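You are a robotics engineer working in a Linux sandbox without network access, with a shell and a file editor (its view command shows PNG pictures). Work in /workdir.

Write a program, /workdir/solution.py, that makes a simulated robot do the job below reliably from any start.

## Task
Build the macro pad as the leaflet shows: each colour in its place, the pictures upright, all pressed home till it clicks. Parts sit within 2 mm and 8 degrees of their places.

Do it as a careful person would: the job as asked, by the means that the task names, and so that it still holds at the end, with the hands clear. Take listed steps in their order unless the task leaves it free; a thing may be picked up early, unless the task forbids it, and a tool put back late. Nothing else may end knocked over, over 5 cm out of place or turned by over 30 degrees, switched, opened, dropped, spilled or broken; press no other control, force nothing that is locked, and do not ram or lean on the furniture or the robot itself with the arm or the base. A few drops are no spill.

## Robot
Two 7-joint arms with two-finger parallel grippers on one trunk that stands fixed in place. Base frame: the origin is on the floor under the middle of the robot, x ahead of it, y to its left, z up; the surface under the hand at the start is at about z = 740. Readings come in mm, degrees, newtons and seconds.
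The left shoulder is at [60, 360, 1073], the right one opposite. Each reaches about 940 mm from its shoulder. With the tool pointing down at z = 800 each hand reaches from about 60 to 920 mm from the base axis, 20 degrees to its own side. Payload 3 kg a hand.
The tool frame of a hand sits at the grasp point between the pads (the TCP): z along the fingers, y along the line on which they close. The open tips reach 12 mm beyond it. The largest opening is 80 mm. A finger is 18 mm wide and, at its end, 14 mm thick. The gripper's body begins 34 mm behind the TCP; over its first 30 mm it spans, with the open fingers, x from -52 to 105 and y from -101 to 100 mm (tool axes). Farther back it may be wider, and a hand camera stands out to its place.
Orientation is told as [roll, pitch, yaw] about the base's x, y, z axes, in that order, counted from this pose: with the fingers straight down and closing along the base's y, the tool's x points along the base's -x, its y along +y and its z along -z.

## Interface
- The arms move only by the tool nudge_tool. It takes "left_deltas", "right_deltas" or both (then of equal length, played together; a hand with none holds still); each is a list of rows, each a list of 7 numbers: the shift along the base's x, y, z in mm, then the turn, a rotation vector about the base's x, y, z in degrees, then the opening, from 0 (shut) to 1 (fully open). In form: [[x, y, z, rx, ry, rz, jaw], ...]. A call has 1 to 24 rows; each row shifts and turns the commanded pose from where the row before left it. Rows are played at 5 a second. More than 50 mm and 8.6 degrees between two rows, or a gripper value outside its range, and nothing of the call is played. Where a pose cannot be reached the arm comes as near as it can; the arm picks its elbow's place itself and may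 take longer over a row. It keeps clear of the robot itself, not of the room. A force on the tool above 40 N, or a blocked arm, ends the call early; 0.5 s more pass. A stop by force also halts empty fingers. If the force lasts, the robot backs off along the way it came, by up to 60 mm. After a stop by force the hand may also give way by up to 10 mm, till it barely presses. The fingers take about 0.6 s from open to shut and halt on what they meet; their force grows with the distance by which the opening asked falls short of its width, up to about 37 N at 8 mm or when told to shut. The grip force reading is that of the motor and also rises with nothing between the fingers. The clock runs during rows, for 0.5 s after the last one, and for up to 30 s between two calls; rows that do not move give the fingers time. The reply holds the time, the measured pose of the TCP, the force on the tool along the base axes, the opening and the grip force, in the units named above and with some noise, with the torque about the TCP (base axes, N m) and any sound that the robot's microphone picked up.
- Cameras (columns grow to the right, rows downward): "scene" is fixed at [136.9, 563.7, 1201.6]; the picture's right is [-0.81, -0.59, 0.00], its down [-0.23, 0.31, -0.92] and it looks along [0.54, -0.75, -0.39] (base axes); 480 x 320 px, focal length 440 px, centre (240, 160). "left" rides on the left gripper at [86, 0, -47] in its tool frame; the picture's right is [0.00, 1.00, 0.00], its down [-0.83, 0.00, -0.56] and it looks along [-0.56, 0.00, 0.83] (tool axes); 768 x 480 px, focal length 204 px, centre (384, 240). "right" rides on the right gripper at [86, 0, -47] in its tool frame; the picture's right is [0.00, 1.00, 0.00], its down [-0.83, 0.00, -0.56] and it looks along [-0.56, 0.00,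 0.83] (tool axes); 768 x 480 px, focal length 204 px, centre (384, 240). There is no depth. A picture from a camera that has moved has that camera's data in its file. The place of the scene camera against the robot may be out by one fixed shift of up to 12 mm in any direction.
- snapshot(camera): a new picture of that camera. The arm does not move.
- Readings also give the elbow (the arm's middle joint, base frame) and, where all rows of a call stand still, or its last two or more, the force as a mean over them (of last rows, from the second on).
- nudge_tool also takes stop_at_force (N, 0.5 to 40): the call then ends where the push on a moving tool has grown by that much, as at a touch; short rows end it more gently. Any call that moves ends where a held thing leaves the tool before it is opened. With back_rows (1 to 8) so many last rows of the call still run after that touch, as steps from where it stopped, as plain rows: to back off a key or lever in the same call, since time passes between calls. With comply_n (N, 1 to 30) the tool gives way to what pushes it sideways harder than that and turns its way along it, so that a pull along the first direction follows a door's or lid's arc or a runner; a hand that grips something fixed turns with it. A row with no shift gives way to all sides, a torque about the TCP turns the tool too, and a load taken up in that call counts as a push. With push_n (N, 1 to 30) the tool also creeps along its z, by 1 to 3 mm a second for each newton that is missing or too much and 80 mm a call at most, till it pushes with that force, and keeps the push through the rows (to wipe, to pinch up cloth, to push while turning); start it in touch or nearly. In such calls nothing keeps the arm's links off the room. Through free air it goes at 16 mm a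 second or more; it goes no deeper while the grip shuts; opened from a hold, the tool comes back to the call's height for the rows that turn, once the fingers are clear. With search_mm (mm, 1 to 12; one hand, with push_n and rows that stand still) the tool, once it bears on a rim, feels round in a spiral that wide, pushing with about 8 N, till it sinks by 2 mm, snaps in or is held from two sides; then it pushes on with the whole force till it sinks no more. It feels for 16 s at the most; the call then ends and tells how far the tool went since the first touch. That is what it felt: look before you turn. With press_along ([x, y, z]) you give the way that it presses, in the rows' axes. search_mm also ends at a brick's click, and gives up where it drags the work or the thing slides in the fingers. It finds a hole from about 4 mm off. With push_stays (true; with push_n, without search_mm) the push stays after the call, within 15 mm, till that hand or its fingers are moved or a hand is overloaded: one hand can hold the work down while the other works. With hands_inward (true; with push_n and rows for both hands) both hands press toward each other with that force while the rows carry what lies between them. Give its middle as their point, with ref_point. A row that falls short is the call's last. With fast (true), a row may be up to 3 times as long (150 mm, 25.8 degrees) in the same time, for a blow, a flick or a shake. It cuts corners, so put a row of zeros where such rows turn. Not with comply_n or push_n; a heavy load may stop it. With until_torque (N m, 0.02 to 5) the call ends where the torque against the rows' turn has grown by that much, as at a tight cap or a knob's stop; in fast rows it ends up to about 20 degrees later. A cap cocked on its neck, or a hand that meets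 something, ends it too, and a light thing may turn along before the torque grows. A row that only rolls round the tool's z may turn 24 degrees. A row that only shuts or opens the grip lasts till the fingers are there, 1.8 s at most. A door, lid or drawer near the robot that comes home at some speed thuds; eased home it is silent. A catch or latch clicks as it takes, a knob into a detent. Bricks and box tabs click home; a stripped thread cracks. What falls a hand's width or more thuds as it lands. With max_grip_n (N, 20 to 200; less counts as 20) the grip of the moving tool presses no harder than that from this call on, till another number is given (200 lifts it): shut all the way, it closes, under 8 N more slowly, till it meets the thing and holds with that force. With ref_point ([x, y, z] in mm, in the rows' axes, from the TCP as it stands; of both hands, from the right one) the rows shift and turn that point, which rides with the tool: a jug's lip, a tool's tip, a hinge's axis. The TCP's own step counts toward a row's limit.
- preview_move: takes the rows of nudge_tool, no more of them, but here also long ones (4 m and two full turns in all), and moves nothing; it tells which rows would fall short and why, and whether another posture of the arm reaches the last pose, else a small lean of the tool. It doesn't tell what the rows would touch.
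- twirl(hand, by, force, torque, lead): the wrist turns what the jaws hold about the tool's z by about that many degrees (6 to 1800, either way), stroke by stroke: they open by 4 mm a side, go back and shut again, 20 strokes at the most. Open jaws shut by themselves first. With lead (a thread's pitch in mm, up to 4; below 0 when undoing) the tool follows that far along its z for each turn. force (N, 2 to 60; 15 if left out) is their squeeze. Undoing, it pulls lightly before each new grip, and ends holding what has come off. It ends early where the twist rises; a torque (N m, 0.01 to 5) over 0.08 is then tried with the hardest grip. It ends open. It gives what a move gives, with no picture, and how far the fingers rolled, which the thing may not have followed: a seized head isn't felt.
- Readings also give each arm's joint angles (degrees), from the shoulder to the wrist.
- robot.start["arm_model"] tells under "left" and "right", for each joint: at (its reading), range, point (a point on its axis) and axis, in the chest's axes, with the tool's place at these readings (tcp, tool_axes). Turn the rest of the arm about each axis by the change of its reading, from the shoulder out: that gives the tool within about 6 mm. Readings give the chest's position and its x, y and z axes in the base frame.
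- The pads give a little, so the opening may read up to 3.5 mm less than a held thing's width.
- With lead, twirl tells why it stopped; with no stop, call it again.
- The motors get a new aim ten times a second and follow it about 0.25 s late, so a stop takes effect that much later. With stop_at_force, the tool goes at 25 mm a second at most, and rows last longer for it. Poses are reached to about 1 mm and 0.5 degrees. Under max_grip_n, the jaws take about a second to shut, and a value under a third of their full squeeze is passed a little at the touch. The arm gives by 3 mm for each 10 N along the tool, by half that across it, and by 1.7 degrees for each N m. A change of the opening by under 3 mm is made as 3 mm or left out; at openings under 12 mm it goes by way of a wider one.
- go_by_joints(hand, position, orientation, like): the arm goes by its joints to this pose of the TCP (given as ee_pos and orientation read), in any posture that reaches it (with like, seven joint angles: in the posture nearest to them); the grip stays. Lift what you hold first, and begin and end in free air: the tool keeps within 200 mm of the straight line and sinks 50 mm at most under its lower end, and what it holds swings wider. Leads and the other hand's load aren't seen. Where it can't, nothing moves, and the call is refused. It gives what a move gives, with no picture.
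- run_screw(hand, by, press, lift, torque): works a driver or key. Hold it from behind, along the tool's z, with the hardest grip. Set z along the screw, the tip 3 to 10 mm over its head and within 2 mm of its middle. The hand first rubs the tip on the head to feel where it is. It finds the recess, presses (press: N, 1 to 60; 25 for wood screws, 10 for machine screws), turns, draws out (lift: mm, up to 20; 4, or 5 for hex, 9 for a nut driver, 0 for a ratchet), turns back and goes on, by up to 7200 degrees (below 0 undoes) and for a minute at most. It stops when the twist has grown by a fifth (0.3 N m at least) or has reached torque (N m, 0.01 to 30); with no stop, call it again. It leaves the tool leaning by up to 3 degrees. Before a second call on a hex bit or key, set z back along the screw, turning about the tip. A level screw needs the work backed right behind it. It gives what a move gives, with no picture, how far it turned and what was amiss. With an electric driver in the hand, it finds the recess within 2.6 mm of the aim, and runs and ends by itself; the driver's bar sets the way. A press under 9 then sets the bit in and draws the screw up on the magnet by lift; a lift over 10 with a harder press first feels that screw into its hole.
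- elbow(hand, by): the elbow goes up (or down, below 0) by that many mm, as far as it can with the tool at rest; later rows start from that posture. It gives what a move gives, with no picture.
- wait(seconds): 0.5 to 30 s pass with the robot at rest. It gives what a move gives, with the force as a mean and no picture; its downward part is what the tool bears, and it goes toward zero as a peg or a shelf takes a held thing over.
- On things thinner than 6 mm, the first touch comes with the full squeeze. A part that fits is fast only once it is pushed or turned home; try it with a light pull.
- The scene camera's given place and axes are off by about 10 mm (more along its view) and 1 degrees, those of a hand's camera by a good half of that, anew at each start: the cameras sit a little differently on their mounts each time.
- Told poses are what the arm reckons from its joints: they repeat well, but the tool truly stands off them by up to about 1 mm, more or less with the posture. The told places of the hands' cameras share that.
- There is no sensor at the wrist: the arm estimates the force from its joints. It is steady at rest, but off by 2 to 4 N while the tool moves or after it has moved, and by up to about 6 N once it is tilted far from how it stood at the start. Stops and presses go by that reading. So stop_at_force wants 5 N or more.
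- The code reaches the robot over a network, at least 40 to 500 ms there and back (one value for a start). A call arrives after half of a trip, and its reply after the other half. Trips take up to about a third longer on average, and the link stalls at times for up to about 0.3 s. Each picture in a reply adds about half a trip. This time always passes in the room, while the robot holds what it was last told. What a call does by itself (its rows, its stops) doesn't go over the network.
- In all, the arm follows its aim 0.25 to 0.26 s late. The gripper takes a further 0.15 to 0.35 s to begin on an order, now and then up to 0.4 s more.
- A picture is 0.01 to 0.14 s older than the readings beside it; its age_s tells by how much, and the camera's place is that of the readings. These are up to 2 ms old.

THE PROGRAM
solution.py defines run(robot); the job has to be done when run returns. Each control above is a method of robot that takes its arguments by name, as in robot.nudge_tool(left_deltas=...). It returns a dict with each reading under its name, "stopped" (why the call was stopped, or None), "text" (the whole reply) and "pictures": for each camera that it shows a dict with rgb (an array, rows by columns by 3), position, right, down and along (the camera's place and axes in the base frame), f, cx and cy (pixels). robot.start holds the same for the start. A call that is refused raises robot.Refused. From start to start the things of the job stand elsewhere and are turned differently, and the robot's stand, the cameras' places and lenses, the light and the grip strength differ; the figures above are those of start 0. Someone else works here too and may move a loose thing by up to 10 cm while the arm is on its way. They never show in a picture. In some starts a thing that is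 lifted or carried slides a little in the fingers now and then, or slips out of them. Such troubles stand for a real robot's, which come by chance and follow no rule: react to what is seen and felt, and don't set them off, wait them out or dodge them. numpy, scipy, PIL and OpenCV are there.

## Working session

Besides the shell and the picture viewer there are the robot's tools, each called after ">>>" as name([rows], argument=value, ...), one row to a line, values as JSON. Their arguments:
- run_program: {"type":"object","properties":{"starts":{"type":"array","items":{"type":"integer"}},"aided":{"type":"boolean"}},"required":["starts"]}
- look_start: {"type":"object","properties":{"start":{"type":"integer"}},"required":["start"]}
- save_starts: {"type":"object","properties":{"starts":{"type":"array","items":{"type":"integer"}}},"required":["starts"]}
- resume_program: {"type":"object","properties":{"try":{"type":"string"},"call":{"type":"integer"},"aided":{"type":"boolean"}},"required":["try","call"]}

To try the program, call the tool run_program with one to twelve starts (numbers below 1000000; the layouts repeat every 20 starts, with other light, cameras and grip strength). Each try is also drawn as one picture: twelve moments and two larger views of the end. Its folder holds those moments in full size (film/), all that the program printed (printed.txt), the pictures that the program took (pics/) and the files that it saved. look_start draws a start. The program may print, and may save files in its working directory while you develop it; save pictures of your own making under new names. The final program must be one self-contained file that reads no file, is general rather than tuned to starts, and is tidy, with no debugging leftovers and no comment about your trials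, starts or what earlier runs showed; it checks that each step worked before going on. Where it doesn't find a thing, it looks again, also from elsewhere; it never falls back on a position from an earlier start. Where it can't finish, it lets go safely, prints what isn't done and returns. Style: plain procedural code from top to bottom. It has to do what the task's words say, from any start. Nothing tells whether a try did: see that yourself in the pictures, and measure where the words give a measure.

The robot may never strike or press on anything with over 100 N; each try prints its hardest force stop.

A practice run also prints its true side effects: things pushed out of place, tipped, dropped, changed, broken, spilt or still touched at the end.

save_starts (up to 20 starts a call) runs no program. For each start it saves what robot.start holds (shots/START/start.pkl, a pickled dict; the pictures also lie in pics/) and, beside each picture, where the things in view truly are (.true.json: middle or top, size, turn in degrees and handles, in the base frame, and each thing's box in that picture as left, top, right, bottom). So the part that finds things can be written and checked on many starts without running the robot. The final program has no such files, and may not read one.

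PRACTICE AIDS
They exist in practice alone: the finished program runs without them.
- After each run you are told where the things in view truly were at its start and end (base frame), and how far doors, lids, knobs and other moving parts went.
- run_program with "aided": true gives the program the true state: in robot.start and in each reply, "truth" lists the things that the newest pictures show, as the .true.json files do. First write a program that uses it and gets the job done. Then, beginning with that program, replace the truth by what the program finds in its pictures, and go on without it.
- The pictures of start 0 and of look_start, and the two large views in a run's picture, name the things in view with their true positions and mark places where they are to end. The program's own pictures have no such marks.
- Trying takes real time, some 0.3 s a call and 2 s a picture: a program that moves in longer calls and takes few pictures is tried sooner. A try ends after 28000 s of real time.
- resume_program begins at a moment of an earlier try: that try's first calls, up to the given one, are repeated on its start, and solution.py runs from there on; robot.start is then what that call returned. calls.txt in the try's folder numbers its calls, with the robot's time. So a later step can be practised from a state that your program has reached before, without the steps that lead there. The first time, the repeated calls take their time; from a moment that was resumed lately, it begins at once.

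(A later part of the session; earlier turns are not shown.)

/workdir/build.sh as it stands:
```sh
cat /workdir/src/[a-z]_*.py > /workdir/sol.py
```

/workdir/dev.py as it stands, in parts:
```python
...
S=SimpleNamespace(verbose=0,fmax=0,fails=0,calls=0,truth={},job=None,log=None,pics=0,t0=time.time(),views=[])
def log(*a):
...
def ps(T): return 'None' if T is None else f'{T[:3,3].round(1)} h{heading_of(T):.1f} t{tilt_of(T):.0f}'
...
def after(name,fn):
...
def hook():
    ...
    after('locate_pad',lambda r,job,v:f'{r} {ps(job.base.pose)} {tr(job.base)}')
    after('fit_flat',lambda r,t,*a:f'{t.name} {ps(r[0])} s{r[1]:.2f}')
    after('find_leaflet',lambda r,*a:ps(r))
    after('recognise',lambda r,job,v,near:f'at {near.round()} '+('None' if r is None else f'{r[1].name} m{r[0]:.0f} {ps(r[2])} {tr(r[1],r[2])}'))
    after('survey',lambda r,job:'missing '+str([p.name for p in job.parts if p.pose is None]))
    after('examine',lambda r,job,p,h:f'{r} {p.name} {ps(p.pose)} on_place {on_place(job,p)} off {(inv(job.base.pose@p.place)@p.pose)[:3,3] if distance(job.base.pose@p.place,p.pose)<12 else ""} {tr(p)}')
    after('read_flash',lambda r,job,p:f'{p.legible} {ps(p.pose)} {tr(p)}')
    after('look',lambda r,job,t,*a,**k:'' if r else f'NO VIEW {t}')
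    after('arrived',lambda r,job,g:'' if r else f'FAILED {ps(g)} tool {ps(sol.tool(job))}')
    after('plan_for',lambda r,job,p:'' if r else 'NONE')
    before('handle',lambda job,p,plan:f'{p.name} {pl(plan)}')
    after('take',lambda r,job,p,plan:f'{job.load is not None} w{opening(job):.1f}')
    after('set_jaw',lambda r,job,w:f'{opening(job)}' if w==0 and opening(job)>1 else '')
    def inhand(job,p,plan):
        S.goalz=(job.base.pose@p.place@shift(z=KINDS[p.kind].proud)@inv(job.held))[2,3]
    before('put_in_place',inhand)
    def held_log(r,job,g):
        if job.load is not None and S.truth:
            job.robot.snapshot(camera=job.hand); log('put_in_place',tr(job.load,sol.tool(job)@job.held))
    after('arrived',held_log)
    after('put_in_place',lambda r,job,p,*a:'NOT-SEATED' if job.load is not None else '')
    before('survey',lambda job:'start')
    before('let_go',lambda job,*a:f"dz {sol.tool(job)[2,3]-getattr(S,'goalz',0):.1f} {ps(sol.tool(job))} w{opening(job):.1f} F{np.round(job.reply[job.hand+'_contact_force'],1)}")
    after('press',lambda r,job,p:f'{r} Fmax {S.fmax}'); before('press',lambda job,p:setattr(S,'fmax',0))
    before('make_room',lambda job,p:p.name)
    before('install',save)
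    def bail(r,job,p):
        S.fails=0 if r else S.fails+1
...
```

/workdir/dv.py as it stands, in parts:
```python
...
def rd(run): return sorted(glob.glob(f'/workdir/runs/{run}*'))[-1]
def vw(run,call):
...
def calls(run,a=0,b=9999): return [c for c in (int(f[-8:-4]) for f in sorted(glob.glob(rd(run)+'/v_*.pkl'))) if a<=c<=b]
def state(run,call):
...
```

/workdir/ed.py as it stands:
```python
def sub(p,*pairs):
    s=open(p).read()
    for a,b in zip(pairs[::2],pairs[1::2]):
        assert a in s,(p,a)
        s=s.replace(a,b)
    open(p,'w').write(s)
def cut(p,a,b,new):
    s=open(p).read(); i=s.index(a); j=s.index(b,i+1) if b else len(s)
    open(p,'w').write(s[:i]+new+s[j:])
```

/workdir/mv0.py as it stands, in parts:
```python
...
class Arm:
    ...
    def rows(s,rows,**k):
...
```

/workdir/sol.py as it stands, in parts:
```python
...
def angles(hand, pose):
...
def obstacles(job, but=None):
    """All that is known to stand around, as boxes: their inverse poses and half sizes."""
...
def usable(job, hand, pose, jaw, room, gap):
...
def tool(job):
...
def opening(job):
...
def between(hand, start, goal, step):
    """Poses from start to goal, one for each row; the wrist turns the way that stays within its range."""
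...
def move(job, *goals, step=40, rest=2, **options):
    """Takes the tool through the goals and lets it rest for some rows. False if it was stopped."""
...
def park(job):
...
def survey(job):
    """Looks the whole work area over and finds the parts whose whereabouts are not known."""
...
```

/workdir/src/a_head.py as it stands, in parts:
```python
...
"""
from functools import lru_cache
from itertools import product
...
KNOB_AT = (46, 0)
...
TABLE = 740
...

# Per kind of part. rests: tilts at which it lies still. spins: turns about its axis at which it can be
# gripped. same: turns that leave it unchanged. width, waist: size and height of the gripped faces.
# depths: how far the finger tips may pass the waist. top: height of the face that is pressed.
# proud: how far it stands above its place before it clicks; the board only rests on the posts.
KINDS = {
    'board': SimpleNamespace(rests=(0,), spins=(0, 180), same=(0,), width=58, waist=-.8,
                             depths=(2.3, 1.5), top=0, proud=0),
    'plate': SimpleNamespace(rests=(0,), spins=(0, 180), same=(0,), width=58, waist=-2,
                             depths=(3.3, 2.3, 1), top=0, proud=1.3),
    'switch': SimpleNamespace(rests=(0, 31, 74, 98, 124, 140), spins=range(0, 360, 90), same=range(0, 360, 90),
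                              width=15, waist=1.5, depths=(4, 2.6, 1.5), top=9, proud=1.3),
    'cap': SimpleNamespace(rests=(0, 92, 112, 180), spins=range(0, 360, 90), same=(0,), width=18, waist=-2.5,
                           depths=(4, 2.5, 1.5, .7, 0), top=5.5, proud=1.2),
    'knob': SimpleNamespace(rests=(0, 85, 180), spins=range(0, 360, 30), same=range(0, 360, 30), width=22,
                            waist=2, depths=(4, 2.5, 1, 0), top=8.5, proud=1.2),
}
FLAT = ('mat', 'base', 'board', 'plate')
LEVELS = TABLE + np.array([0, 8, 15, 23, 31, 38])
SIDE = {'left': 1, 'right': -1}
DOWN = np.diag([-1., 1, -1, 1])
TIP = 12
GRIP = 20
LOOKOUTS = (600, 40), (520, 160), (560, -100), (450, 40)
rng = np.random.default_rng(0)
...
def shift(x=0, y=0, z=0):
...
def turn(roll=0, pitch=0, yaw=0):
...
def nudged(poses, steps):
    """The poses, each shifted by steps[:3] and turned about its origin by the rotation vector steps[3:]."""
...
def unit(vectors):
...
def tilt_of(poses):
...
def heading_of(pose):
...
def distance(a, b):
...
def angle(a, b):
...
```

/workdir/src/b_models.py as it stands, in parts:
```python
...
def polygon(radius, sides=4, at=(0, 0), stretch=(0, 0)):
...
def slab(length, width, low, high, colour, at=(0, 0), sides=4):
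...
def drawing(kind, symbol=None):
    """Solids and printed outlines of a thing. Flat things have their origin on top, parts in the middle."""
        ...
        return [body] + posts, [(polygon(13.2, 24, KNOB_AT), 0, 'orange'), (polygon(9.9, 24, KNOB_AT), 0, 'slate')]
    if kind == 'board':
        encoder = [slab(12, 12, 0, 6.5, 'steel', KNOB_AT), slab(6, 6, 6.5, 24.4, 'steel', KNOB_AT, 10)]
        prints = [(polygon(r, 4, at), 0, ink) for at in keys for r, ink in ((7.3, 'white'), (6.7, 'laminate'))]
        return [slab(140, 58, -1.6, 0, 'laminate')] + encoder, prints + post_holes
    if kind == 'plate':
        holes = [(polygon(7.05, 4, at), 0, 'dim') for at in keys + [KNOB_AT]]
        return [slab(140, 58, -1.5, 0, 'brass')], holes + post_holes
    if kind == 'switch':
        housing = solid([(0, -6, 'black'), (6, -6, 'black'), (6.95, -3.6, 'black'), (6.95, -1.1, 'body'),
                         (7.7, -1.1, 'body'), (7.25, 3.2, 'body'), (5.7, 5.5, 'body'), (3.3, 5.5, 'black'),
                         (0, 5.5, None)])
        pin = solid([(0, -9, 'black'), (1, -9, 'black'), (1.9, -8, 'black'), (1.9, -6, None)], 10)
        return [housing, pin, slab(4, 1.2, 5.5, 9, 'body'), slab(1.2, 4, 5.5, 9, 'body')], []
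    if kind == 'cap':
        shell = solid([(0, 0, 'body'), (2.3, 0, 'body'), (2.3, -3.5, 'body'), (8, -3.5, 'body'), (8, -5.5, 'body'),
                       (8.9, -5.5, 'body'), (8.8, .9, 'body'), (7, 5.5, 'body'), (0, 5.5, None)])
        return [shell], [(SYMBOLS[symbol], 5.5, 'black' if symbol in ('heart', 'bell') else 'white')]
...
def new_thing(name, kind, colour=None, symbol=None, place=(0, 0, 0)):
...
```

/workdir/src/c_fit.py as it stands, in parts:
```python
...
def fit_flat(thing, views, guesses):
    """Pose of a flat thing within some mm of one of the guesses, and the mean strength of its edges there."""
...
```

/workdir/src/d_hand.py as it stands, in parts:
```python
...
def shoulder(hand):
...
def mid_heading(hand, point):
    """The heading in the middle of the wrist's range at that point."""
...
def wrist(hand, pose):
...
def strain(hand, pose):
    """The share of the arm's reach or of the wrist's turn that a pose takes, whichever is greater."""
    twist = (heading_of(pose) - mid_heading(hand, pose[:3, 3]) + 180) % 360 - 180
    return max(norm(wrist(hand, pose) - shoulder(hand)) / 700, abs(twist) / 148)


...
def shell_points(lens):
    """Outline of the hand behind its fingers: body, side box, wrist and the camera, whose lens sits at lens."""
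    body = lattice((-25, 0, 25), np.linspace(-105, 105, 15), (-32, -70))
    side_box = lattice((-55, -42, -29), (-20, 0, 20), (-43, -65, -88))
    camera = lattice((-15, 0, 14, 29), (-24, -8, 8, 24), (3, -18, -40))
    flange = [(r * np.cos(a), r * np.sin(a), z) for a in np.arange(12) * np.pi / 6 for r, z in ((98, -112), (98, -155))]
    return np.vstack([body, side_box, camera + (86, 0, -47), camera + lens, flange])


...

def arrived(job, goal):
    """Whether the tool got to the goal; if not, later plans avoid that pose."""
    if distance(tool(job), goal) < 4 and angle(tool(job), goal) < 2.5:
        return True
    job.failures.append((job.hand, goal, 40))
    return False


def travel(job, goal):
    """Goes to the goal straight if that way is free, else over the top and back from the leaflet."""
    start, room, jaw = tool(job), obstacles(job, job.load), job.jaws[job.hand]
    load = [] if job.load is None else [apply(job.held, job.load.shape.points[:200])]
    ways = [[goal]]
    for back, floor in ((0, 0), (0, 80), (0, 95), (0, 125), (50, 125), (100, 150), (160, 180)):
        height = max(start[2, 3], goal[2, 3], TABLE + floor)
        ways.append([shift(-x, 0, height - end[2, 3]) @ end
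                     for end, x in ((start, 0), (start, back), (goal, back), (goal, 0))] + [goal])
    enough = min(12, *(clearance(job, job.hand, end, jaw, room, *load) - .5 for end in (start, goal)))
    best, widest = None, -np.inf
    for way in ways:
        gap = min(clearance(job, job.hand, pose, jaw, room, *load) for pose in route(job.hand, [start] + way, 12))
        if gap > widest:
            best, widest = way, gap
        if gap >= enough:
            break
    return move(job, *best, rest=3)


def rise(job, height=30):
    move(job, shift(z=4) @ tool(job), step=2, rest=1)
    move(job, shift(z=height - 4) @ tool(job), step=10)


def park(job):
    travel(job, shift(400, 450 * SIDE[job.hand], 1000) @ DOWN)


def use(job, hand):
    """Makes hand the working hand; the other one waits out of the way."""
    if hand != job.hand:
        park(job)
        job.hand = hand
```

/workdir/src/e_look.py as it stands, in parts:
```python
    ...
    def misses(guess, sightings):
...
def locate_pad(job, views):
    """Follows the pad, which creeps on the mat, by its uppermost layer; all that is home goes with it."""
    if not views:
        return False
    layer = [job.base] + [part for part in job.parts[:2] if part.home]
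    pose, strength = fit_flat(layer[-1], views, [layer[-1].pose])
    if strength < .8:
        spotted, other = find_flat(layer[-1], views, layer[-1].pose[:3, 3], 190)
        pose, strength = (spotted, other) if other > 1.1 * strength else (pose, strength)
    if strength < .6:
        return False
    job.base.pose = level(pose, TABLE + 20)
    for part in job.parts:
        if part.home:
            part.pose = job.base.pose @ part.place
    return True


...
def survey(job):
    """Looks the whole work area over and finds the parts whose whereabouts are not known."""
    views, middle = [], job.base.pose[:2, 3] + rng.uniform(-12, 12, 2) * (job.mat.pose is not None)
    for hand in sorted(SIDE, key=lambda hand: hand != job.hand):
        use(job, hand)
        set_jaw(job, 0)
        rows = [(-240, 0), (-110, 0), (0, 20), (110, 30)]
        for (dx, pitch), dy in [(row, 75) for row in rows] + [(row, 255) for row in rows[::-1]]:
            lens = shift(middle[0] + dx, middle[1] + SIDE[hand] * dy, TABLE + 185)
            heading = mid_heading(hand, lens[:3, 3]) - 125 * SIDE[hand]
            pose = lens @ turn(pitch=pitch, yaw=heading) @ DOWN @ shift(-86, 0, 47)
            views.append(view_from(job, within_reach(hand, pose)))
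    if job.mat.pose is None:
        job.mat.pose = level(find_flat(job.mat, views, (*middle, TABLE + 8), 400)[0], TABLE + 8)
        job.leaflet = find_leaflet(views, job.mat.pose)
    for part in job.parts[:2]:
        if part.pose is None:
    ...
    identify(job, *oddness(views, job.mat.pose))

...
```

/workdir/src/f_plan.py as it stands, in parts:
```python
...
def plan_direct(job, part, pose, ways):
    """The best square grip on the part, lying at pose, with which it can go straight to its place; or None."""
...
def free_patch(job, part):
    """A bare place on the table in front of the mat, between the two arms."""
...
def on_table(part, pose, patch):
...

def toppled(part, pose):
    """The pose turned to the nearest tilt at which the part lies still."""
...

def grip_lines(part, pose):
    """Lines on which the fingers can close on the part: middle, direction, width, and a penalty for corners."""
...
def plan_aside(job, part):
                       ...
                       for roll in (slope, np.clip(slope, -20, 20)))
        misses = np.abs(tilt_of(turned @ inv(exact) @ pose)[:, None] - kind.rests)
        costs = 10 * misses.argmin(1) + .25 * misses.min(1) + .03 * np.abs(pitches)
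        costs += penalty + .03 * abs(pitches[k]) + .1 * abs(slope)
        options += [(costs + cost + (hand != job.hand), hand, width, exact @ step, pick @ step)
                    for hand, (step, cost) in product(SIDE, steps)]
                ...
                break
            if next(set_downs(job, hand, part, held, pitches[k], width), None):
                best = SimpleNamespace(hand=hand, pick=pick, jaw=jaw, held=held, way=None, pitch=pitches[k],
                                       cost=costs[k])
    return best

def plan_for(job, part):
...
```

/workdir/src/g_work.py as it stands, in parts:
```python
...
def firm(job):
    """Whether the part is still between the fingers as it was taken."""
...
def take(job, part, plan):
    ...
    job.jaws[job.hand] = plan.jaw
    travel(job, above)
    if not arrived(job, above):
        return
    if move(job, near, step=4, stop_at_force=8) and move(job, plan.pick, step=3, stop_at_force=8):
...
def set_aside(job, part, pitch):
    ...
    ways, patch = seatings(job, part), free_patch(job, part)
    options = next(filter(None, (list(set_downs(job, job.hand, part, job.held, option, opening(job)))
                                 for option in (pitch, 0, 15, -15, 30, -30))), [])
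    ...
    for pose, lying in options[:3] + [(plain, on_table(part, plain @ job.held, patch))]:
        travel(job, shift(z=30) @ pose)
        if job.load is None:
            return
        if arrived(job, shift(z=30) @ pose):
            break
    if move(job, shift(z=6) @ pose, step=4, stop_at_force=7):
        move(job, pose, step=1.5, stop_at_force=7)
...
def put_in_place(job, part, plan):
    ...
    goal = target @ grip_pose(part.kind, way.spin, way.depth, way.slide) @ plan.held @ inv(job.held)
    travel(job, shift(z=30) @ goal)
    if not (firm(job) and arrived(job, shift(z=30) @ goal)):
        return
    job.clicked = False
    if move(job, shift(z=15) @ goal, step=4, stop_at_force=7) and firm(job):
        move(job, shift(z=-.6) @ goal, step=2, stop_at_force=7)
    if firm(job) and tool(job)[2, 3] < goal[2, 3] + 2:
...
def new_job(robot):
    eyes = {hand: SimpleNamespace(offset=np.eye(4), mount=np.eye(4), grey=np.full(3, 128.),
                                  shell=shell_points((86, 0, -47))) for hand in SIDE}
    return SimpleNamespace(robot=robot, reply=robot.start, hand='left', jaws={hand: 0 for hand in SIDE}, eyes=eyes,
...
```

>>> run_program(starts=[42], aided=true)

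```text
start 42: the program ran to its end; ended at 207 s after 55 calls; force stops 0; side effects: none; picture: runs/028_start42/film.png
truly, at the start (base frame, mm): circuit board middle [653.0, 115.0, 775.0], turned -90.0 degrees; switch plate middle [751.0, 115.0, 761.0], turned -90.0 degrees; volume knob middle [831.0, 133.0, 751.0], turned 94.0 degrees; red switch middle [681.0, -204.0, 757.0], turned -34.0 degrees; orange play keycap middle [601.0, -169.0, 753.0], turned 111.0 degrees; yellow switch middle [834.0, -36.0, 749.0], turned 46.0 degrees; teal camera keycap middle [598.0, 101.0, 753.0], turned -26.0 degrees; blue switch middle [645.0, -188.0, 757.0], turned 13.0 degrees; white bell keycap middle [643.0, -316.0, 753.0], turned -76.0 degrees; green switch middle [688.0, -326.0, 757.0], turned 129.0 degrees; red microphone keycap middle [764.0, -343.0, 753.0], turned -49.0 degrees; white switch middle [602.0, -83.0, 757.0], turned -36.0 degrees; pink heart keycap middle [612.0, -48.0, 753.0], turned -1.0 degrees; purple switch middle [847.0, -217.0, 749.0], turned 13.0 degrees; black flash keycap middle [601.0, -310.0, 753.0], turned 26.0 degrees; macro pad base middle [680.0, -80.0, 760.0], turned -90.0 degrees
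truly, at the end (base frame, mm): circuit board middle [653.0, 115.0, 775.0], turned -90.0 degrees; switch plate middle [751.0, 115.0, 761.0], turned -90.0 degrees; volume knob middle [831.0, 133.0, 751.0], turned 94.0 degrees; red switch middle [681.0, -204.0, 757.0], turned -34.0 degrees; orange play keycap middle [601.0, -169.0, 753.0], turned 111.0 degrees; yellow switch middle [834.0, -36.0, 749.0], turned 46.0 degrees; teal camera keycap middle [598.0, 101.0, 753.0], turned -26.0 degrees; blue switch middle [645.0, -188.0, 757.0], turned 13.0 degrees; white bell keycap middle [643.0, -316.0, 753.0], turned -76.0 degrees; green switch middle [688.0, -326.0, 757.0], turned 129.0 degrees; red microphone keycap middle [764.0, -343.0, 753.0], turned -49.0 degrees; white switch middle [602.0, -83.0, 757.0], turned -36.0 degrees; pink heart keycap middle [612.0, -48.0, 753.0], turned -1.0 degrees; purple switch middle [847.0, -217.0, 749.0], turned 13.0 degrees; black flash keycap middle [601.0, -310.0, 753.0], turned 26.0 degrees; macro pad base middle [680.0, -80.0, 760.0], turned -90.0 degrees
```

```bash
cd /workdir && V=2 ./L 028 | cut -c1-150
```

```text
028_start42 
1 home [24 24 14 123 -11 34 -38] ez1330
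5 48 0 [4 27 32 126 -163 17 -30] ez1324
7 48 30 [26 22 15 130 -121 31 -38] ez1336
9 48 60 [34 25 14 126 -85 49 -42] ez1326
11 48 90 [38 32 15 113 -61 68 -37] ez1301
13 48 135 [38 45 13 87 -33 93 -21] ez1239
15 48 180 [29 53 15 72 -9 104 5] ez1199
17 48 -135 [18 45 16 88 17 87 32] ez1238
21 48 -90 [10 32 18 115 46 57 44] ez1299
23 31 0 [12 27 18 124 -107 2 -87] ez1320
25 31 30 [22 23 14 128 -89 18 -71] ez1334
27 31 60 [27 23 16 126 -68 36 -60] ez1332
29 31 90 [31 28 16 117 -51 53 -46] ez1317
31 31 135 [32 35 15 102 -28 72 -23] ez1285
33 31 180 [28 39 13 94 -8 79 5] ez1268
35 31 -135 [22 35 13 102 13 68 32] ez1286
37 31 -90 [20 27 14 119 36 45 54] ez1319
39 -30 0 [39 23 0 140 1 -13 -2] ez1330
41 -30 30 [84 29 -43 138 -12 -5 52] ez1318
43 -30 60 [79 27 -37 130 -37 20 102] ez1325
45 -30 90 [72 28 -27 120 -26 42 118] ez1316
47 -30 180 [0 51 50 94 -32 85 -159] ez1229
49 -30 -135 [-10 48 51 103 -17 68 -127] ez1244
51 -30 -90 [-21 42 54 121 -6 38 -97] ez1275
53 -30 -60 [-20 37 53 132 -1 15 -74] ez1295
55 -30 -30 [-7 30 42 138 1 -4 -43] ez1315
55 END cpu 5 real 70
```

```bash
cd /workdir && cat > patch.py <<'E'
def exp(job):
    h='left'
    def st(): return f"{np.int32(np.round(job.reply[h+'_joint angles']))} ez{job.reply[h+'_elbow'][2]:.0f}"
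    def go(x,y,z,p,yaw,n=1):
        g=shift(x,y,z)@turn(pitch=p,yaw=yaw)@DOWN
        way=between(h,sol.tool(job),g,40); k=max(len(way)//n,1)
        for q in (way[k::k] if n>1 else [])+[g]:
            sol.move(job,q); e=angle(sol.tool(job),q); log(angles(h,q).round(),st(),f'err{e:.0f}' if e>2 else '')
    sol.park(job); log(st())
    go(490,40,800,0,-178); go(547,-2,790,-12,-178); go(530,-5,790,48,-82,5)
    sol.park(job); log('park',st())
    go(531,4,790,-18,-142); go(525,0,790,48,177.6,4); go(590,40,800,0,-2,4); go(539,0,790,31,-2);go(665,-94,815,0,0)
sol.run=lambda robot:exp(S.job)
E
```

```text
(no output)
```

>>> run_program(starts=[42], aided=true)

```text
start 42: the program ran to its end; ended at 56 s after 22 calls; force stops 0; side effects: none; picture: runs/029_start42/film.png
truly, at the start (base frame, mm): circuit board middle [653.0, 115.0, 775.0], turned -90.0 degrees; switch plate middle [751.0, 115.0, 761.0], turned -90.0 degrees; volume knob middle [831.0, 133.0, 751.0], turned 94.0 degrees; red switch middle [681.0, -204.0, 757.0], turned -34.0 degrees; orange play keycap middle [601.0, -169.0, 753.0], turned 111.0 degrees; yellow switch middle [834.0, -36.0, 749.0], turned 46.0 degrees; teal camera keycap middle [598.0, 101.0, 753.0], turned -26.0 degrees; blue switch middle [645.0, -188.0, 757.0], turned 13.0 degrees; white bell keycap middle [643.0, -316.0, 753.0], turned -76.0 degrees; green switch middle [688.0, -326.0, 757.0], turned 129.0 degrees; red microphone keycap middle [764.0, -343.0, 753.0], turned -49.0 degrees; white switch middle [602.0, -83.0, 757.0], turned -36.0 degrees; pink heart keycap middle [612.0, -48.0, 753.0], turned -1.0 degrees; purple switch middle [847.0, -217.0, 749.0], turned 13.0 degrees; black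 flash keycap middle [601.0, -310.0, 753.0], turned 26.0 degrees; macro pad base middle [680.0, -80.0, 760.0], turned -90.0 degrees
truly, at the end (base frame, mm): circuit board middle [653.0, 115.0, 775.0], turned -90.0 degrees; switch plate middle [751.0, 115.0, 761.0], turned -90.0 degrees; volume knob middle [831.0, 133.0, 751.0], turned 94.0 degrees; red switch middle [681.0, -204.0, 757.0], turned -34.0 degrees; orange play keycap middle [601.0, -169.0, 753.0], turned 111.0 degrees; yellow switch middle [834.0, -36.0, 749.0], turned 46.0 degrees; teal camera keycap middle [598.0, 101.0, 753.0], turned -26.0 degrees; blue switch middle [645.0, -188.0, 757.0], turned 13.0 degrees; white bell keycap middle [643.0, -316.0, 753.0], turned -76.0 degrees; green switch middle [688.0, -326.0, 757.0], turned 129.0 degrees; red microphone keycap middle [764.0, -343.0, 753.0], turned -49.0 degrees; white switch middle [602.0, -83.0, 757.0], turned -36.0 degrees; pink heart keycap middle [612.0, -48.0, 753.0], turned -1.0 degrees; purple switch middle [847.0, -217.0, 749.0], turned 13.0 degrees; black flash keycap middle [601.0, -310.0, 753.0], turned 26.0 degrees; macro pad base middle [680.0, -80.0, 760.0], turned -90.0 degrees
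```

```bash
cd /workdir && V=2 ./L 029 | cut -c1-150
```

```text
029_start42 
1 [-1 -30 -15 159 -10 51 -7] ez1386
2 [0. 0. -178.] [34 26 2 129 -2 25 -140] ez1321
3 [0. -12. -178.] [28 39 7 106 4 46 -146] ez1269
4 [0. 1. -158.] [40 35 -3 114 2 30 -122] ez1284
5 [0. 13. -138.] [57 36 -18 116 -5 28 -90] ez1281
6 [0. 26. -117.] [71 43 -30 110 -7 41 -65] ez1257
7 [0. 39. -97.] [74 52 -33 95 -4 65 -49] ez1214
8 [0. 48. -82.] [70 61 -32 78 0 86 -40] ez1164
9 park [36 -45 -52 157 -39 62 16] ez1333
10 [0. -18. -142.] [156 -65 -119 109 -50 52 -81] ez1172
11 [-0. -3. -151.] [160 -61 -119 111 -65 54 -77] ez1191
12 [-0. 12. -161.] [160 -61 -117 115 -86 59 -71] ez1192
13 [-0. 28. -170.] [159 -62 -115 121 -107 64 -65] ez1189
14 [-0. 43. -179.] [158 -64 -115 127 -128 70 -61] ez1178
15 [0. 48. -182.] [158 -63 -117 128 -134 70 -59] ez1183
16 [0. 36. -137.] [164 -76 -107 112 -108 96 -42] ez1124
17 [-0. 24. -92.] [164 -85 -100 97 -91 102 -13] ez1086
18 [0. 12. -47.] [156 -84 -102 97 -80 89 24] ez1090
19 [0. 0. -2.] [148 -84 -102 105 -87 76 71] ez1091
20 [0. 0. -2.] [149 -84 -102 105 -86 77 70] ez1092
21 [0. 31. -2.] [161 -87 -103 86 -58 91 61] ez1071
22 [0. 0. 0.] [164 -99 -90 81 -78 99 65] ez1025 err23
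22 END cpu 5 real 21
```

```bash
cd /workdir && cat > e1.py <<'E'
from ed import *
cut('src/d_hand.py','def travel','    start, room','''def glide(job, goal):
    """Goes to the goal straight if that way is free, else over the top and back from the leaflet."""
''')
cut('src/d_hand.py','def arrived','def glide','')
cut('src/d_hand.py','def rise','def use','''def park(job):
    """Takes the working hand aside, and there unwinds the arm if it has got into a twisted posture."""
    side = SIDE[job.hand]
    glide(job, shift(560, 520 * side, TABLE + 160) @ turn(yaw=-30 * side) @ DOWN)
    if twisted(job):
        with suppress(job.robot.Refused):
            job.reply = job.robot.go_by_joints(hand=job.hand, position=[560, 520 * side, TABLE + 160],
                                               orientation=[0, 0, -30 * side], like=[-18 * side, 15, 0, 122, 0, 43, 0])


def twisted(job):
    return (np.abs(job.reply[job.hand + '_joint angles'][:5:2]) > (115, 90, 164)).any()


def travel(job, goal):
    """Goes to the goal and tells whether the tool got there; later plans avoid a pose that it could not reach."""
    if job.load is None and twisted(job):
        park(job)
    if not glide(job, goal):
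        return False
    if distance(tool(job), goal) < 4 and angle(tool(job), goal) < 2.5:
        return True
    job.failures.append((job.hand, goal, 40))
    return False


def rise(job, height=30):
    move(job, shift(z=4) @ tool(job), step=2, rest=1)
    move(job, shift(z=height - 4) @ tool(job), step=10)


''')
sub('src/a_head.py',"from functools","from contextlib import suppress\nfrom functools")
sub('src/g_work.py','''    travel(job, above)
    if not arrived(job, above):
''','''    if not travel(job, above):
''','''        travel(job, shift(z=30) @ pose)
        if job.load is None:
            return
        if arrived(job, shift(z=30) @ pose):
            break
''','''        if travel(job, shift(z=30) @ pose):
            break
        if job.load is None:
            return
''','''    travel(job, shift(z=30) @ goal)
    if not (firm(job) and arrived(job, shift(z=30) @ goal)):
''','''    if not (travel(job, shift(z=30) @ goal) and firm(job)):
''')
sub('dev.py',"after('arrived',lambda r,job,g:'' if r else f'FAILED {ps(g)} tool {ps(sol.tool(job))}')",
"""after('travel',lambda r,job,g:'' if r or job.reply['stopped'] else f'FAILED {angles(job.hand,g).round()} off {distance(g,sol.tool(job)):.0f} {angle(g,sol.tool(job)):.0f} {np.int32(job.reply[job.hand+"_joint angles"])}')
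    after('twisted',lambda r,job:r and str(np.int32(job.reply[job.hand+"_joint angles"])))""","after('arrived',held_log)","after('travel',held_log)")
E
python3 e1.py; sh build.sh; cat > patch.py <<'E'
def exp(job):
    def st(): h=job.hand; return f"{np.int32(np.round(job.reply[h+'_joint angles']))} ez{job.reply[h+'_elbow'][2]:.0f}"
    def go(x,y,z,p,yaw):
        sol.glide(job,shift(x,y,z)@turn(pitch=p,yaw=yaw)@DOWN); log(st())
    go(490,40,800,0,-178); go(530,-5,790,48,-82); go(400,450,1000,0,0); go(531,4,790,-18,-142); go(590,40,800,0,-2)
    sol.park(job); log('park',st())
    worst=[]
    sol.picture=lambda job:worst.append(np.int32(job.reply[job.hand+'_joint angles']))
    sol.oddness=lambda *a:(); sol.identify=lambda job:None
    job.mat.pose=shift(605,0,748)@turn(yaw=-90); job.parts[0].pose=job.parts[1].pose=shift(600,200,760)
    for x,y in ((580,-80),(580,20),(580,120),(680,0)):
        job.base.pose=shift(x,y,760)@turn(yaw=-90); sol.survey(job); log(x,y,np.min(worst,0),np.max(worst,0)); worst.clear()
sol.run=lambda robot:exp(S.job)
E
```

```text
(no output)
```

>>> run_program(starts=[42], aided=true)

```text
start 42: the program ran to its end; ended at 297 s after 107 calls; force stops 0; side effects: none; picture: runs/030_start42/film.png
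truly, at the start (base frame, mm): circuit board middle [653.0, 115.0, 775.0], turned -90.0 degrees; switch plate middle [751.0, 115.0, 761.0], turned -90.0 degrees; volume knob middle [831.0, 133.0, 751.0], turned 94.0 degrees; red switch middle [681.0, -204.0, 757.0], turned -34.0 degrees; orange play keycap middle [601.0, -169.0, 753.0], turned 111.0 degrees; yellow switch middle [834.0, -36.0, 749.0], turned 46.0 degrees; teal camera keycap middle [598.0, 101.0, 753.0], turned -26.0 degrees; blue switch middle [645.0, -188.0, 757.0], turned 13.0 degrees; white bell keycap middle [643.0, -316.0, 753.0], turned -76.0 degrees; green switch middle [688.0, -326.0, 757.0], turned 129.0 degrees; red microphone keycap middle [764.0, -343.0, 753.0], turned -49.0 degrees; white switch middle [602.0, -83.0, 757.0], turned -36.0 degrees; pink heart keycap middle [612.0, -48.0, 753.0], turned -1.0 degrees; purple switch middle [847.0, -217.0, 749.0], turned 13.0 degrees; black flash keycap middle [601.0, -310.0, 753.0], turned 26.0 degrees; macro pad base middle [680.0, -80.0, 760.0], turned -90.0 degrees
truly, at the end (base frame, mm): circuit board middle [653.0, 115.0, 775.0], turned -90.0 degrees; switch plate middle [751.0, 115.0, 761.0], turned -90.0 degrees; volume knob middle [831.0, 133.0, 751.0], turned 94.0 degrees; red switch middle [681.0, -204.0, 757.0], turned -34.0 degrees; orange play keycap middle [601.0, -169.0, 753.0], turned 111.0 degrees; yellow switch middle [834.0, -36.0, 749.0], turned 46.0 degrees; teal camera keycap middle [598.0, 101.0, 753.0], turned -26.0 degrees; blue switch middle [645.0, -188.0, 757.0], turned 13.0 degrees; white bell keycap middle [643.0, -316.0, 753.0], turned -76.0 degrees; green switch middle [688.0, -326.0, 757.0], turned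 129.0 degrees; red microphone keycap middle [764.0, -343.0, 753.0], turned -49.0 degrees; white switch middle [602.0, -83.0, 757.0], turned -36.0 degrees; pink heart keycap middle [612.0, -48.0, 753.0], turned -1.0 degrees; purple switch middle [847.0, -217.0, 749.0], turned 13.0 degrees; black flash keycap middle [601.0, -310.0, 753.0], turned 26.0 degrees
```

```bash
cd /workdir && V=2 ./L 030 | grep -v survey | cut -c1-150
```

```text
030_start42 
2 [18 27 17 128 -18 26 -128] ez1317
3 [58 57 -17 78 -13 87 -33] ez1180
4 [22 -36 -37 158 -26 55 6] ez1367
5 [62 41 -30 109 49 51 -142] ez1266
6 [80 55 -54 106 58 51 -5] ez1214
7 park [52 34 -70 129 45 48 -78] ez1320
10 twisted [162 19 -100 157 38 32 -194]
20 travel FAILED [0. 0. -204.] off 23 2 [79 -37 -62 173 -55 40 -131]
21 twisted [106 -20 -124 131 -26 40 -29]
25 travel FAILED [0. 0. 205.] off 4 3 [-13 -56 74 173 70 58 -209]
27 twisted [-115 -18 148 144 53 1 -207]
29 twisted [-122 -47 101 127 58 57 -86]
36 travel FAILED [0. 0. 174.] off 71 1 [-43 -47 70 173 65 50 -208]
36 580 -80 [-115 -56 -100 114 -94 -9 -209] [162 38 148 173 70 58 -84]
38 travel FAILED [0. 0. 217.] off 197 39 [-38 -49 71 173 66 51 -209]
39 twisted [-46 -39 92 149 59 47 -208]
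41 twisted [-120 -57 97 126 66 66 -90]
49 travel FAILED [0. 0. 193.] off 66 4 [-27 -47 70 173 64 49 -208]
50 twisted [-120 -55 98 127 64 64 -89]
61 travel FAILED [0. 0. -190.] off 73 4 [-30 -46 70 173 64 48 -208]
61 580 20 [-46 -49 -6 116 -98 0 -209] [14 33 92 173 66 51 -77]
63 travel FAILED [0. 0. -198.] off 61 11 [-29 -46 69 173 64 48 -208]
65 twisted [-119 -17 148 146 55 0 -209]
67 twisted [-122 -47 101 128 59 57 -86]
73 twisted [-122 27 110 164 -48 35 -134]
75 travel FAILED [0. 0. -165.] off 63 25 [-61 -72 80 173 78 73 -195]
76 twisted [-119 -74 91 125 78 80 -93]
87 580 120 [-122 -72 -15 106 -98 -5 -209] [30 39 148 173 78 73 -88]
107 680 0 [-40 -22 8 97 -64 7 -190] [4 45 67 170 35 35 -116]
107 END cpu 4 real 98
```

```bash
cd /workdir && cat > e1.py <<'E'
from ed import *
sub('src/e_look.py','''        rows = [(-240, 0), (-110, 0), (0, 20), (110, 30)]
        for (dx, pitch), dy in [(row, 75) for row in rows] + [(row, 255) for row in rows[::-1]]:
            lens = shift(middle[0] + dx, middle[1] + SIDE[hand] * dy, TABLE + 185)
            heading = mid_heading(hand, lens[:3, 3]) - 125 * SIDE[hand]
            pose = lens @ turn(pitch=pitch, yaw=heading) @ DOWN @ shift(-86, 0, 47)
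''','''        for dx, dy in ((-190, 255), (-90, 255), (-190, 75), (-90, 75), (10, 255), (10, 75), (110, 255), (110, 75)):
            lens = np.r_[middle + (dx, SIDE[hand] * dy), TABLE + 185]
            twist = 45 if norm((lens - shoulder(hand))[:2]) < 600 else -125
            pose = shift(*lens) @ turn(pitch=24, yaw=mid_heading(hand, lens) + twist * SIDE[hand]) @ DOWN @ shift(*-LENS)
''')
sub('src/a_head.py',"TIP = 12\n","TIP = 12\nLENS = np.array([86, 0, -47])\n","LOOKOUTS = (600, 40), (520, 160), (560, -100), (450, 40)","LOOKOUTS = (600, 40), (570, 160), (560, -100), (500, 0)")
sub('src/d_hand.py',"camera + (86, 0, -47)","camera + LENS",
"    return max(norm(wrist(hand, pose) - shoulder(hand)) / 700, abs(twist) / 148)","    reach = norm(wrist(hand, pose) - shoulder(hand))\n    return max(reach / 700, 240 / reach, abs(twist) / 148)",
"whichever is greater","whichever is greatest")
sub('src/g_work.py',"shell_points((86, 0, -47))","shell_points(LENS)")
sub('patch.py',"go(590,40,800,0,-2)","go(590,40,800,0,-2); go(400,450,1000,0,0); go(400,450,1000,0,-150); go(531,4,790,-18,-142)")
E
python3 e1.py; sh build.sh
```

```text
(no output)
```

>>> run_program(starts=[42], aided=true)

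```text
start 42: the program ran to its end; ended at 287 s after 96 calls; force stops 0; side effects: none; picture: runs/031_start42/film.png
truly, at the start (base frame, mm): circuit board middle [653.0, 115.0, 775.0], turned -90.0 degrees; switch plate middle [751.0, 115.0, 761.0], turned -90.0 degrees; volume knob middle [831.0, 133.0, 751.0], turned 94.0 degrees; red switch middle [681.0, -204.0, 757.0], turned -34.0 degrees; orange play keycap middle [601.0, -169.0, 753.0], turned 111.0 degrees; yellow switch middle [834.0, -36.0, 749.0], turned 46.0 degrees; teal camera keycap middle [598.0, 101.0, 753.0], turned -26.0 degrees; blue switch middle [645.0, -188.0, 757.0], turned 13.0 degrees; white bell keycap middle [643.0, -316.0, 753.0], turned -76.0 degrees; green switch middle [688.0, -326.0, 757.0], turned 129.0 degrees; red microphone keycap middle [764.0, -343.0, 753.0], turned -49.0 degrees; white switch middle [602.0, -83.0, 757.0], turned -36.0 degrees; pink heart keycap middle [612.0, -48.0, 753.0], turned -1.0 degrees; purple switch middle [847.0, -217.0, 749.0], turned 13.0 degrees; black flash keycap middle [601.0, -310.0, 753.0], turned 26.0 degrees; macro pad base middle [680.0, -80.0, 760.0], turned -90.0 degrees
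truly, at the end (base frame, mm): circuit board middle [653.0, 115.0, 775.0], turned -90.0 degrees; switch plate middle [751.0, 115.0, 761.0], turned -90.0 degrees; volume knob middle [831.0, 133.0, 751.0], turned 94.0 degrees; red switch middle [681.0, -204.0, 757.0], turned -34.0 degrees; orange play keycap middle [601.0, -169.0, 753.0], turned 111.0 degrees; yellow switch middle [834.0, -36.0, 749.0], turned 46.0 degrees; teal camera keycap middle [598.0, 101.0, 753.0], turned -26.0 degrees; blue switch middle [645.0, -188.0, 757.0], turned 13.0 degrees; white bell keycap middle [643.0, -316.0, 753.0], turned -76.0 degrees; green switch middle [688.0, -326.0, 757.0], turned 129.0 degrees; red microphone keycap middle [764.0, -343.0, 753.0], turned -49.0 degrees; white switch middle [602.0, -83.0, 757.0], turned -36.0 degrees; pink heart keycap middle [612.0, -48.0, 753.0], turned -1.0 degrees; purple switch middle [847.0, -217.0, 749.0], turned 13.0 degrees; black flash keycap middle [601.0, -310.0, 753.0], turned 26.0 degrees; macro pad base middle [680.0, -80.0, 760.0], turned -90.0 degrees
```

```bash
cd /workdir && V=2 ./L 031 | grep -v survey | cut -c1-150
```

```text
031_start42 
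2 [18 27 17 129 -18 26 -129] ez1317
3 [59 57 -17 77 -13 87 -32] ez1179
4 [22 -36 -38 158 -26 55 5] ez1366
5 [62 41 -30 109 49 52 -142] ez1265
6 [80 55 -54 106 58 52 -4] ez1214
7 [116 44 -131 157 38 61 -44] ez1339
8 [129 36 -143 158 26 55 -185] ez1367
9 [159 -59 -123 110 -43 48 -85] ez1196
10 twisted [111 -17 -129 131 -22 38 -31]
11 park [-54 14 36 132 -13 37 -38] ez1364
32 580 -80 [-30 10 0 82 -86 4 -118] [18 52 50 140 0 81 18]
52 580 20 [-39 11 5 73 -84 5 -119] [24 55 50 140 -2 83 19]
75 580 120 [-47 14 15 77 -82 11 -125] [29 49 47 139 -9 79 16]
96 680 0 [-39 23 11 91 -91 8 -130] [17 54 51 132 -5 76 18]
96 END cpu 5 real 92
```

```bash
cd /workdir && rm patch.py && cat > e1.py <<'E'
from ed import *
sub('src/b_models.py','''    if kind == 'switch':
''','''    if kind == 'pad':
        plate = slab(140, 58, 9.3, 10.8, 'brass')
        return drawing('base')[0] + [plate], [(polygon(7.05, 4, KNOB_AT), 10.8, 'dim')]
    if kind == 'switch':
''')
sub('src/a_head.py',"FLAT = ('mat', 'base', 'board', 'plate')","FLAT = ('mat', 'base', 'pad', 'board', 'plate')")
E
python3 e1.py; sh build.sh; cat > t24.py <<'E'
from dv import *
import re
pad=new_thing('pad','pad'); plate=new_thing('plate','plate')
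for run in ('027','019'):
  L=[l for l in open(rd(run)+'/log.txt') if 'locate_pad' in l]
  for l in L[::2] if run=='027' else L[3::3]:
    c=int(l.split()[0]); cs=calls(run,c-8,c)[-2:]; views=[vw(run,k) for k in cs]
    p=np.array(re.search(r'\[(.*?)\]',l)[1].split(),float); e=np.array(re.search(r'err \[(.*?)\]',l)[1].split(),float); T=shift(*(p-e))@turn(yaw=-90)
    a,sa=fit_flat(pad,views,[T@shift(.5,-.5)]); b,sb=fit_flat(plate,views,[T@shift(.5,-.5,10.8)]); w,sw=fit_flat(pad,views,[T@shift(30,0)])
    print(c,(a-T)[:3,3],f'{heading_of(a)+90:.1f} s{sa:.2f} |',(b-T@shift(z=10.8))[:3,3],f'{heading_of(b)+90:.1f} s{sb:.2f} | wrong {sw:.2f}')
E
python3 t24.py
```

```text
287 [-0.2  1.  -0.4] -0.0 s0.87 | [-0.1  0.7 -0.3] 0.1 s1.40 | wrong 0.58
728 [-0.   0.5 -0.8] 0.2 s1.44 | [ 0.1  0.7 -0.3] 0.3 s1.79 | wrong 1.02
776 [-0.4  0.6 -1. ] -0.0 s1.17 | [-0.5  0.6 -0.8] 0.0 s1.67 | wrong 0.78
828 [-0.5  5.1 -1.1] 0.1 s0.57 | [-0.5  0.4 -0.9] 0.0 s1.15 | wrong 0.48
916 [-0.2  0.4 -0.2] 0.3 s0.94 | [-0.5  0.6 -0.6] 0.2 s1.13 | wrong 0.51
952 [-0.3  0.7 -0.8] 0.1 s0.62 | [-0.5  0.3 -0.7] 0.0 s0.89 | wrong 0.43
996 [-0.5  0.7 -1. ] 0.2 s0.64 | [-0.7  0.2 -0.6] -0.1 s0.78 | wrong 0.64
1030 [-0.2  0.2 -1.1] 0.2 s1.08 | [-0.6  0.3 -1. ] 0.1 s1.14 | wrong 0.74
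1064 [-0.6  0.5 -0.7] 0.1 s1.24 | [-0.5  0.3 -0.6] -0.0 s1.29 | wrong 0.82
1117 [-0.6  0.  -1. ] 0.1 s1.14 | [-0.7  0.1 -1.1] 0.2 s1.22 | wrong 0.76
1154 [ 0.2  3.1 -0.1] 0.1 s0.57 | [ 0.1 -0.1 -1. ] -0.1 s0.75 | wrong 0.37
1191 [ 0.2 -0.1 -1.1] 0.1 s0.95 | [ 0.1 -0.1 -0.9] 0.1 s1.05 | wrong 0.94
1229 [ 0.2 -0.6  0.3] 0.2 s0.56 | [-0.   0.1 -0.5] 0.1 s0.56 | wrong 0.31
1452 [ 0.4  0.2 -0.7] 0.1 s1.05 | [ 0.1  0.3 -0.6] 0.1 s1.10 | wrong 1.06
1650 [ 0.2  0.4 -0.6] -0.1 s0.77 | [ 0.3  0.1 -0.8] -0.0 s0.81 | wrong 0.77
1704 [-0.3  0.6 -0.5] 0.2 s0.75 | [-0.2  0.3 -0.8] 0.1 s0.85 | wrong 0.76
1748 [ 0.4  0.3 -1.1] 0.2 s0.81 | [ 0.3  0.1 -1.1] 0.0 s0.83 | wrong 0.53
235 [ 0.  -0.4  0.1] -0.1 s1.03 | [-0.2 -0.2 -0.3] -0.2 s1.56 | wrong 0.56
304 [ 0.5 -0.2 -1.2] -0.1 s1.00 | [ 0.4 -0.4 -1.1] -0.3 s1.47 | wrong 1.00
349 [ 0.3 -0.3 -1. ] -0.1 s1.04 | [ 0.4 -0.4 -1.3] -0.1 s1.49 | wrong 1.02
406 [ 0.4  4.6 -0.9] -0.3 s0.78 | [ 0.5 -0.2 -1.5] -0.2 s1.01 | wrong 0.78
451 [ 0.2 -0.6 -0.7] -0.1 s0.65 | [ 0.  -0.8 -1.6] -0.3 s0.76 | wrong 0.40
580 [ 0.2 -0.3 -1.1] -0.1 s0.97 | [ 0.3 -0.6 -1.3] -0.3 s1.08 | wrong 0.97
659 [ 0.3 -0.3 -1.3] -0.1 s0.98 | [ 0.2 -0.4 -1.4] -0.3 s1.19 | wrong 0.96
737 [ 0.2  0.6 -1.3] 0.1 s0.66 | [ 0.4 -0.5 -1.4] -0.2 s0.72 | wrong 0.47
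798 [ 0.3  2.7 -1. ] -0.2 s0.63 | [ 0.5 -1.1 -1. ] -0.3 s0.68 | wrong 0.44
874 [ 0.2  3.3 -1. ] -0.1 s0.68 | [ 0.5 -0.4 -1.5] -0.3 s0.72 | wrong 0.45
949 [ 0.5  1.3 -1.7] -0.0 s0.67 | [ 0.8 -0.3 -1.5] -0.3 s0.72 | wrong 0.49
1024 [ 0.3  2.8 -1. ] -0.1 s0.67 | [ 0.5 -0.2 -1.4] -0.3 s0.73 | wrong 0.47
```

```bash
cd /workdir && cat > e1.py <<'E'
from ed import *
cut('src/b_models.py',"    if kind == 'pad':","    if kind == 'switch':","")
sub('src/a_head.py',"'base', 'pad', 'board'","'base', 'board'",
'''# Per kind of part. rests: tilts at which it lies still. spins: turns about its axis at which it can be
# gripped. same: turns that leave it unchanged. width, waist: size and height of the gripped faces.
# depths: how far the finger tips may pass the waist. top: height of the face that is pressed.
# proud: how far it stands above its place before it clicks; the board only rests on the posts.
''','''# Per kind of part. rests: tilts at which it lies still. spins: turns about its axis at which it can be
# gripped. same: turns that leave it unchanged. width, waist: size and height of the gripped faces.
# depths: how far the finger tips may pass the waist. top: height of the face that is pressed.
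# proud: how far it stands above its place before it clicks; the board only rests on the posts.
# lead_in: the force that it may take to slide into place.
''',"top=0, proud=0)","top=0, proud=0, lead_in=9)","top=0, proud=1.3)","top=0, proud=1.3, lead_in=9)","top=9, proud=1.3)","top=9, proud=1.3, lead_in=7)",
"top=5.5, proud=1.2)","top=5.5, proud=1.2, lead_in=7)","top=8.5, proud=1.2)","top=8.5, proud=1.2, lead_in=16)",
"TIP = 12\n","RIGHTS_ITSELF = 40\nTIP = 12\n")
sub('src/g_work.py',"move(job, shift(z=-.6) @ goal, step=2, stop_at_force=7)","move(job, shift(z=-.6) @ goal, step=2, stop_at_force=kind.lead_in)")
sub('src/e_look.py','''    if strength < .8:
''','''    enough = .6 - .02 * sum(part.home for part in job.parts)
    if strength < enough + .2:
''',"    if strength < .6:\n        return False\n    job.base","    if strength < enough:\n        return False\n    job.base")
cut('src/f_plan.py','def toppled','def grip_lines','''def settled(kind, tilts):
    """The tilts at which a part comes to rest when it is set down at these."""
    rests = np.array(KINDS[kind].rests)
    return rests[np.abs(np.subtract.outer(tilts, rests)).argmin(-1)]


def set_downs(job, hand, part, held, pitch, width, gap):
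    """Tool poses that put the held part on the free patch: (pose, the part's pose at rest, how far it falls)."""
    room, patch = obstacles(job, part), free_patch(job, part)
    for off in sorted(range(-140, 141, 20), key=abs):
        put = on_table(part, turn(pitch=pitch, yaw=mid_heading(hand, patch) + off) @ DOWN @ held, patch)
        topple = unit(np.cross((0, 0, 1), put[:3, 2])) * (settled(part.kind, tilt_of(put)) - tilt_of(put))
        for fall in (0, 1, 2, 3.5):
            pose = shift(z=fall - 1) @ put @ inv(held)
            if usable(job, hand, pose, width + 8, room, gap):
                yield pose, on_table(part, nudged(put, np.r_[0, 0, 0, topple]), patch), fall
                break


''')
sub('src/f_plan.py','''        misses = np.abs(tilt_of(turned @ inv(exact) @ pose)[:, None] - kind.rests)
        costs = 10 * misses.argmin(1) + .25 * misses.min(1) + .03 * np.abs(pitches)
        costs += penalty + .03 * abs(pitches[k]) + .1 * abs(slope)
''','''        tilts = tilt_of(turned @ inv(exact) @ pose)
        rests = settled(part.kind, tilts)
        regrips = np.ceil((rests - RIGHTS_ITSELF) / 60).clip(0)
        costs = 25 * regrips + .1 * rests + np.abs(tilts - rests) * np.where(tilts < RIGHTS_ITSELF, .25, 1.5)
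        costs += penalty + .03 * (np.abs(pitches) + abs(pitches[k])) + .1 * abs(slope)
''','''            if next(set_downs(job, hand, part, held, pitches[k], width), None):
                best = SimpleNamespace(hand=hand, pick=pick, jaw=jaw, held=held, way=None, pitch=pitches[k],
                                       cost=costs[k])
''','''            _, _, fall = next(set_downs(job, hand, part, held, pitches[k], width, .8), (None, None, np.inf))
            if costs[k] + 4 * fall < (best.cost if best else np.inf):
                best = SimpleNamespace(hand=hand, pick=pick, jaw=jaw, held=held, way=None, pitch=pitches[k],
                                       cost=costs[k] + 4 * fall)
''')
cut('src/g_work.py','    options = next(filter','    plain =','''    options = next(filter(None, (list(set_downs(job, job.hand, part, job.held, option, opening(job), .2))
                                 for option in (pitch, pitch - 3, pitch - 6, 0, 15, -15, 30, -30))), [])
    costs = [getattr(plan_direct(job, part, lying, ways), 'cost', 20) + 4 * fall for _, lying, fall in options]
    options = [options[k][:2] for k in np.argsort(costs, kind='stable')]
''')
E
python3 e1.py; sh build.sh; cat > t25.py <<'E'
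from dv import *
import time,sol
job=state('027',802); job.failures=[]
for nm,tl in (('white switch',(31,74,98,124,140)),('pink heart keycap',(92,112,180)),('volume knob',(85,180))):
  p=next(p for p in job.parts if p.name==nm)
  for tilt in tl:
   for at,hd in (((520,-100),30),((430,60),200)):
    p.pose=on_table(p,turn(yaw=hd)@turn(pitch=tilt),np.array(at,float)); s=f'{nm[:10]} {tilt}:'
    for i in range(5):
        t=time.time(); plan=plan_for(job,p)
        if not plan: s+=' NONE'; break
        if plan.way: s+=' DIRECT'; break
        o=next(set_downs(job,plan.hand,p,plan.held,plan.pitch,15,.2))
        s+=f' [{angles(plan.hand,plan.pick)[1]:.0f}>{plan.pitch} put{tilt_of(o[0]@plan.held):.0f} fall{o[2]} c{plan.cost:.0f} {time.time()-t:.0f}s]'; p.pose=o[1]
    print(s)
  p.pose=None
E
python3 t25.py
```

```text
white swit 31: DIRECT
white swit 31: DIRECT
white swit 74: [18>-21 put35 fall0 c3 0s] DIRECT
white swit 74: [-18>24 put32 fall0 c2 0s] DIRECT
white swit 98: [-18>48 put32 fall0 c5 0s] DIRECT
white swit 98: [-18>48 put32 fall0 c4 0s] DIRECT
white swit 124: [-12>15 put97 fall0 c36 0s] [-18>48 put32 fall0 c4 0s] DIRECT
white swit 124: [-18>33 put73 fall0 c35 0s] [-18>24 put32 fall0 c2 0s] DIRECT
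white swit 140: [24>-18 put98 fall0 c35 0s] [-24>39 put35 fall0 c5 0s] DIRECT
white swit 140: [-18>24 put98 fall0 c35 0s] [-18>48 put32 fall0 c4 0s] DIRECT
pink heart 92: [42>-21 put29 fall0 c8 0s] DIRECT
pink heart 92: [48>-21 put23 fall0 c7 0s] DIRECT
pink heart 112: [6>-15 put91 fall0 c34 0s] [48>-21 put23 fall0 c7 0s] DIRECT
pink heart 112: [48>-27 put37 fall0 c12 0s] DIRECT
pink heart 180: [48>-30 put102 fall1 c61 0s] [48>-24 put20 fall0 c8 0s] DIRECT
pink heart 180: [48>-30 put102 fall1 c61 1s] [48>-24 put20 fall0 c8 0s] DIRECT
volume kno 85: [42>-24 put19 fall0 c4 0s] DIRECT
volume kno 85: [48>-24 put13 fall0 c3 0s] DIRECT
volume kno 180: [48>-27 put105 fall0 c70 1s] [48>-27 put10 fall0 c3 0s] DIRECT
volume kno 180: [48>-27 put105 fall0 c70 1s] [48>-27 put10 fall0 c3 0s] DIRECT
```

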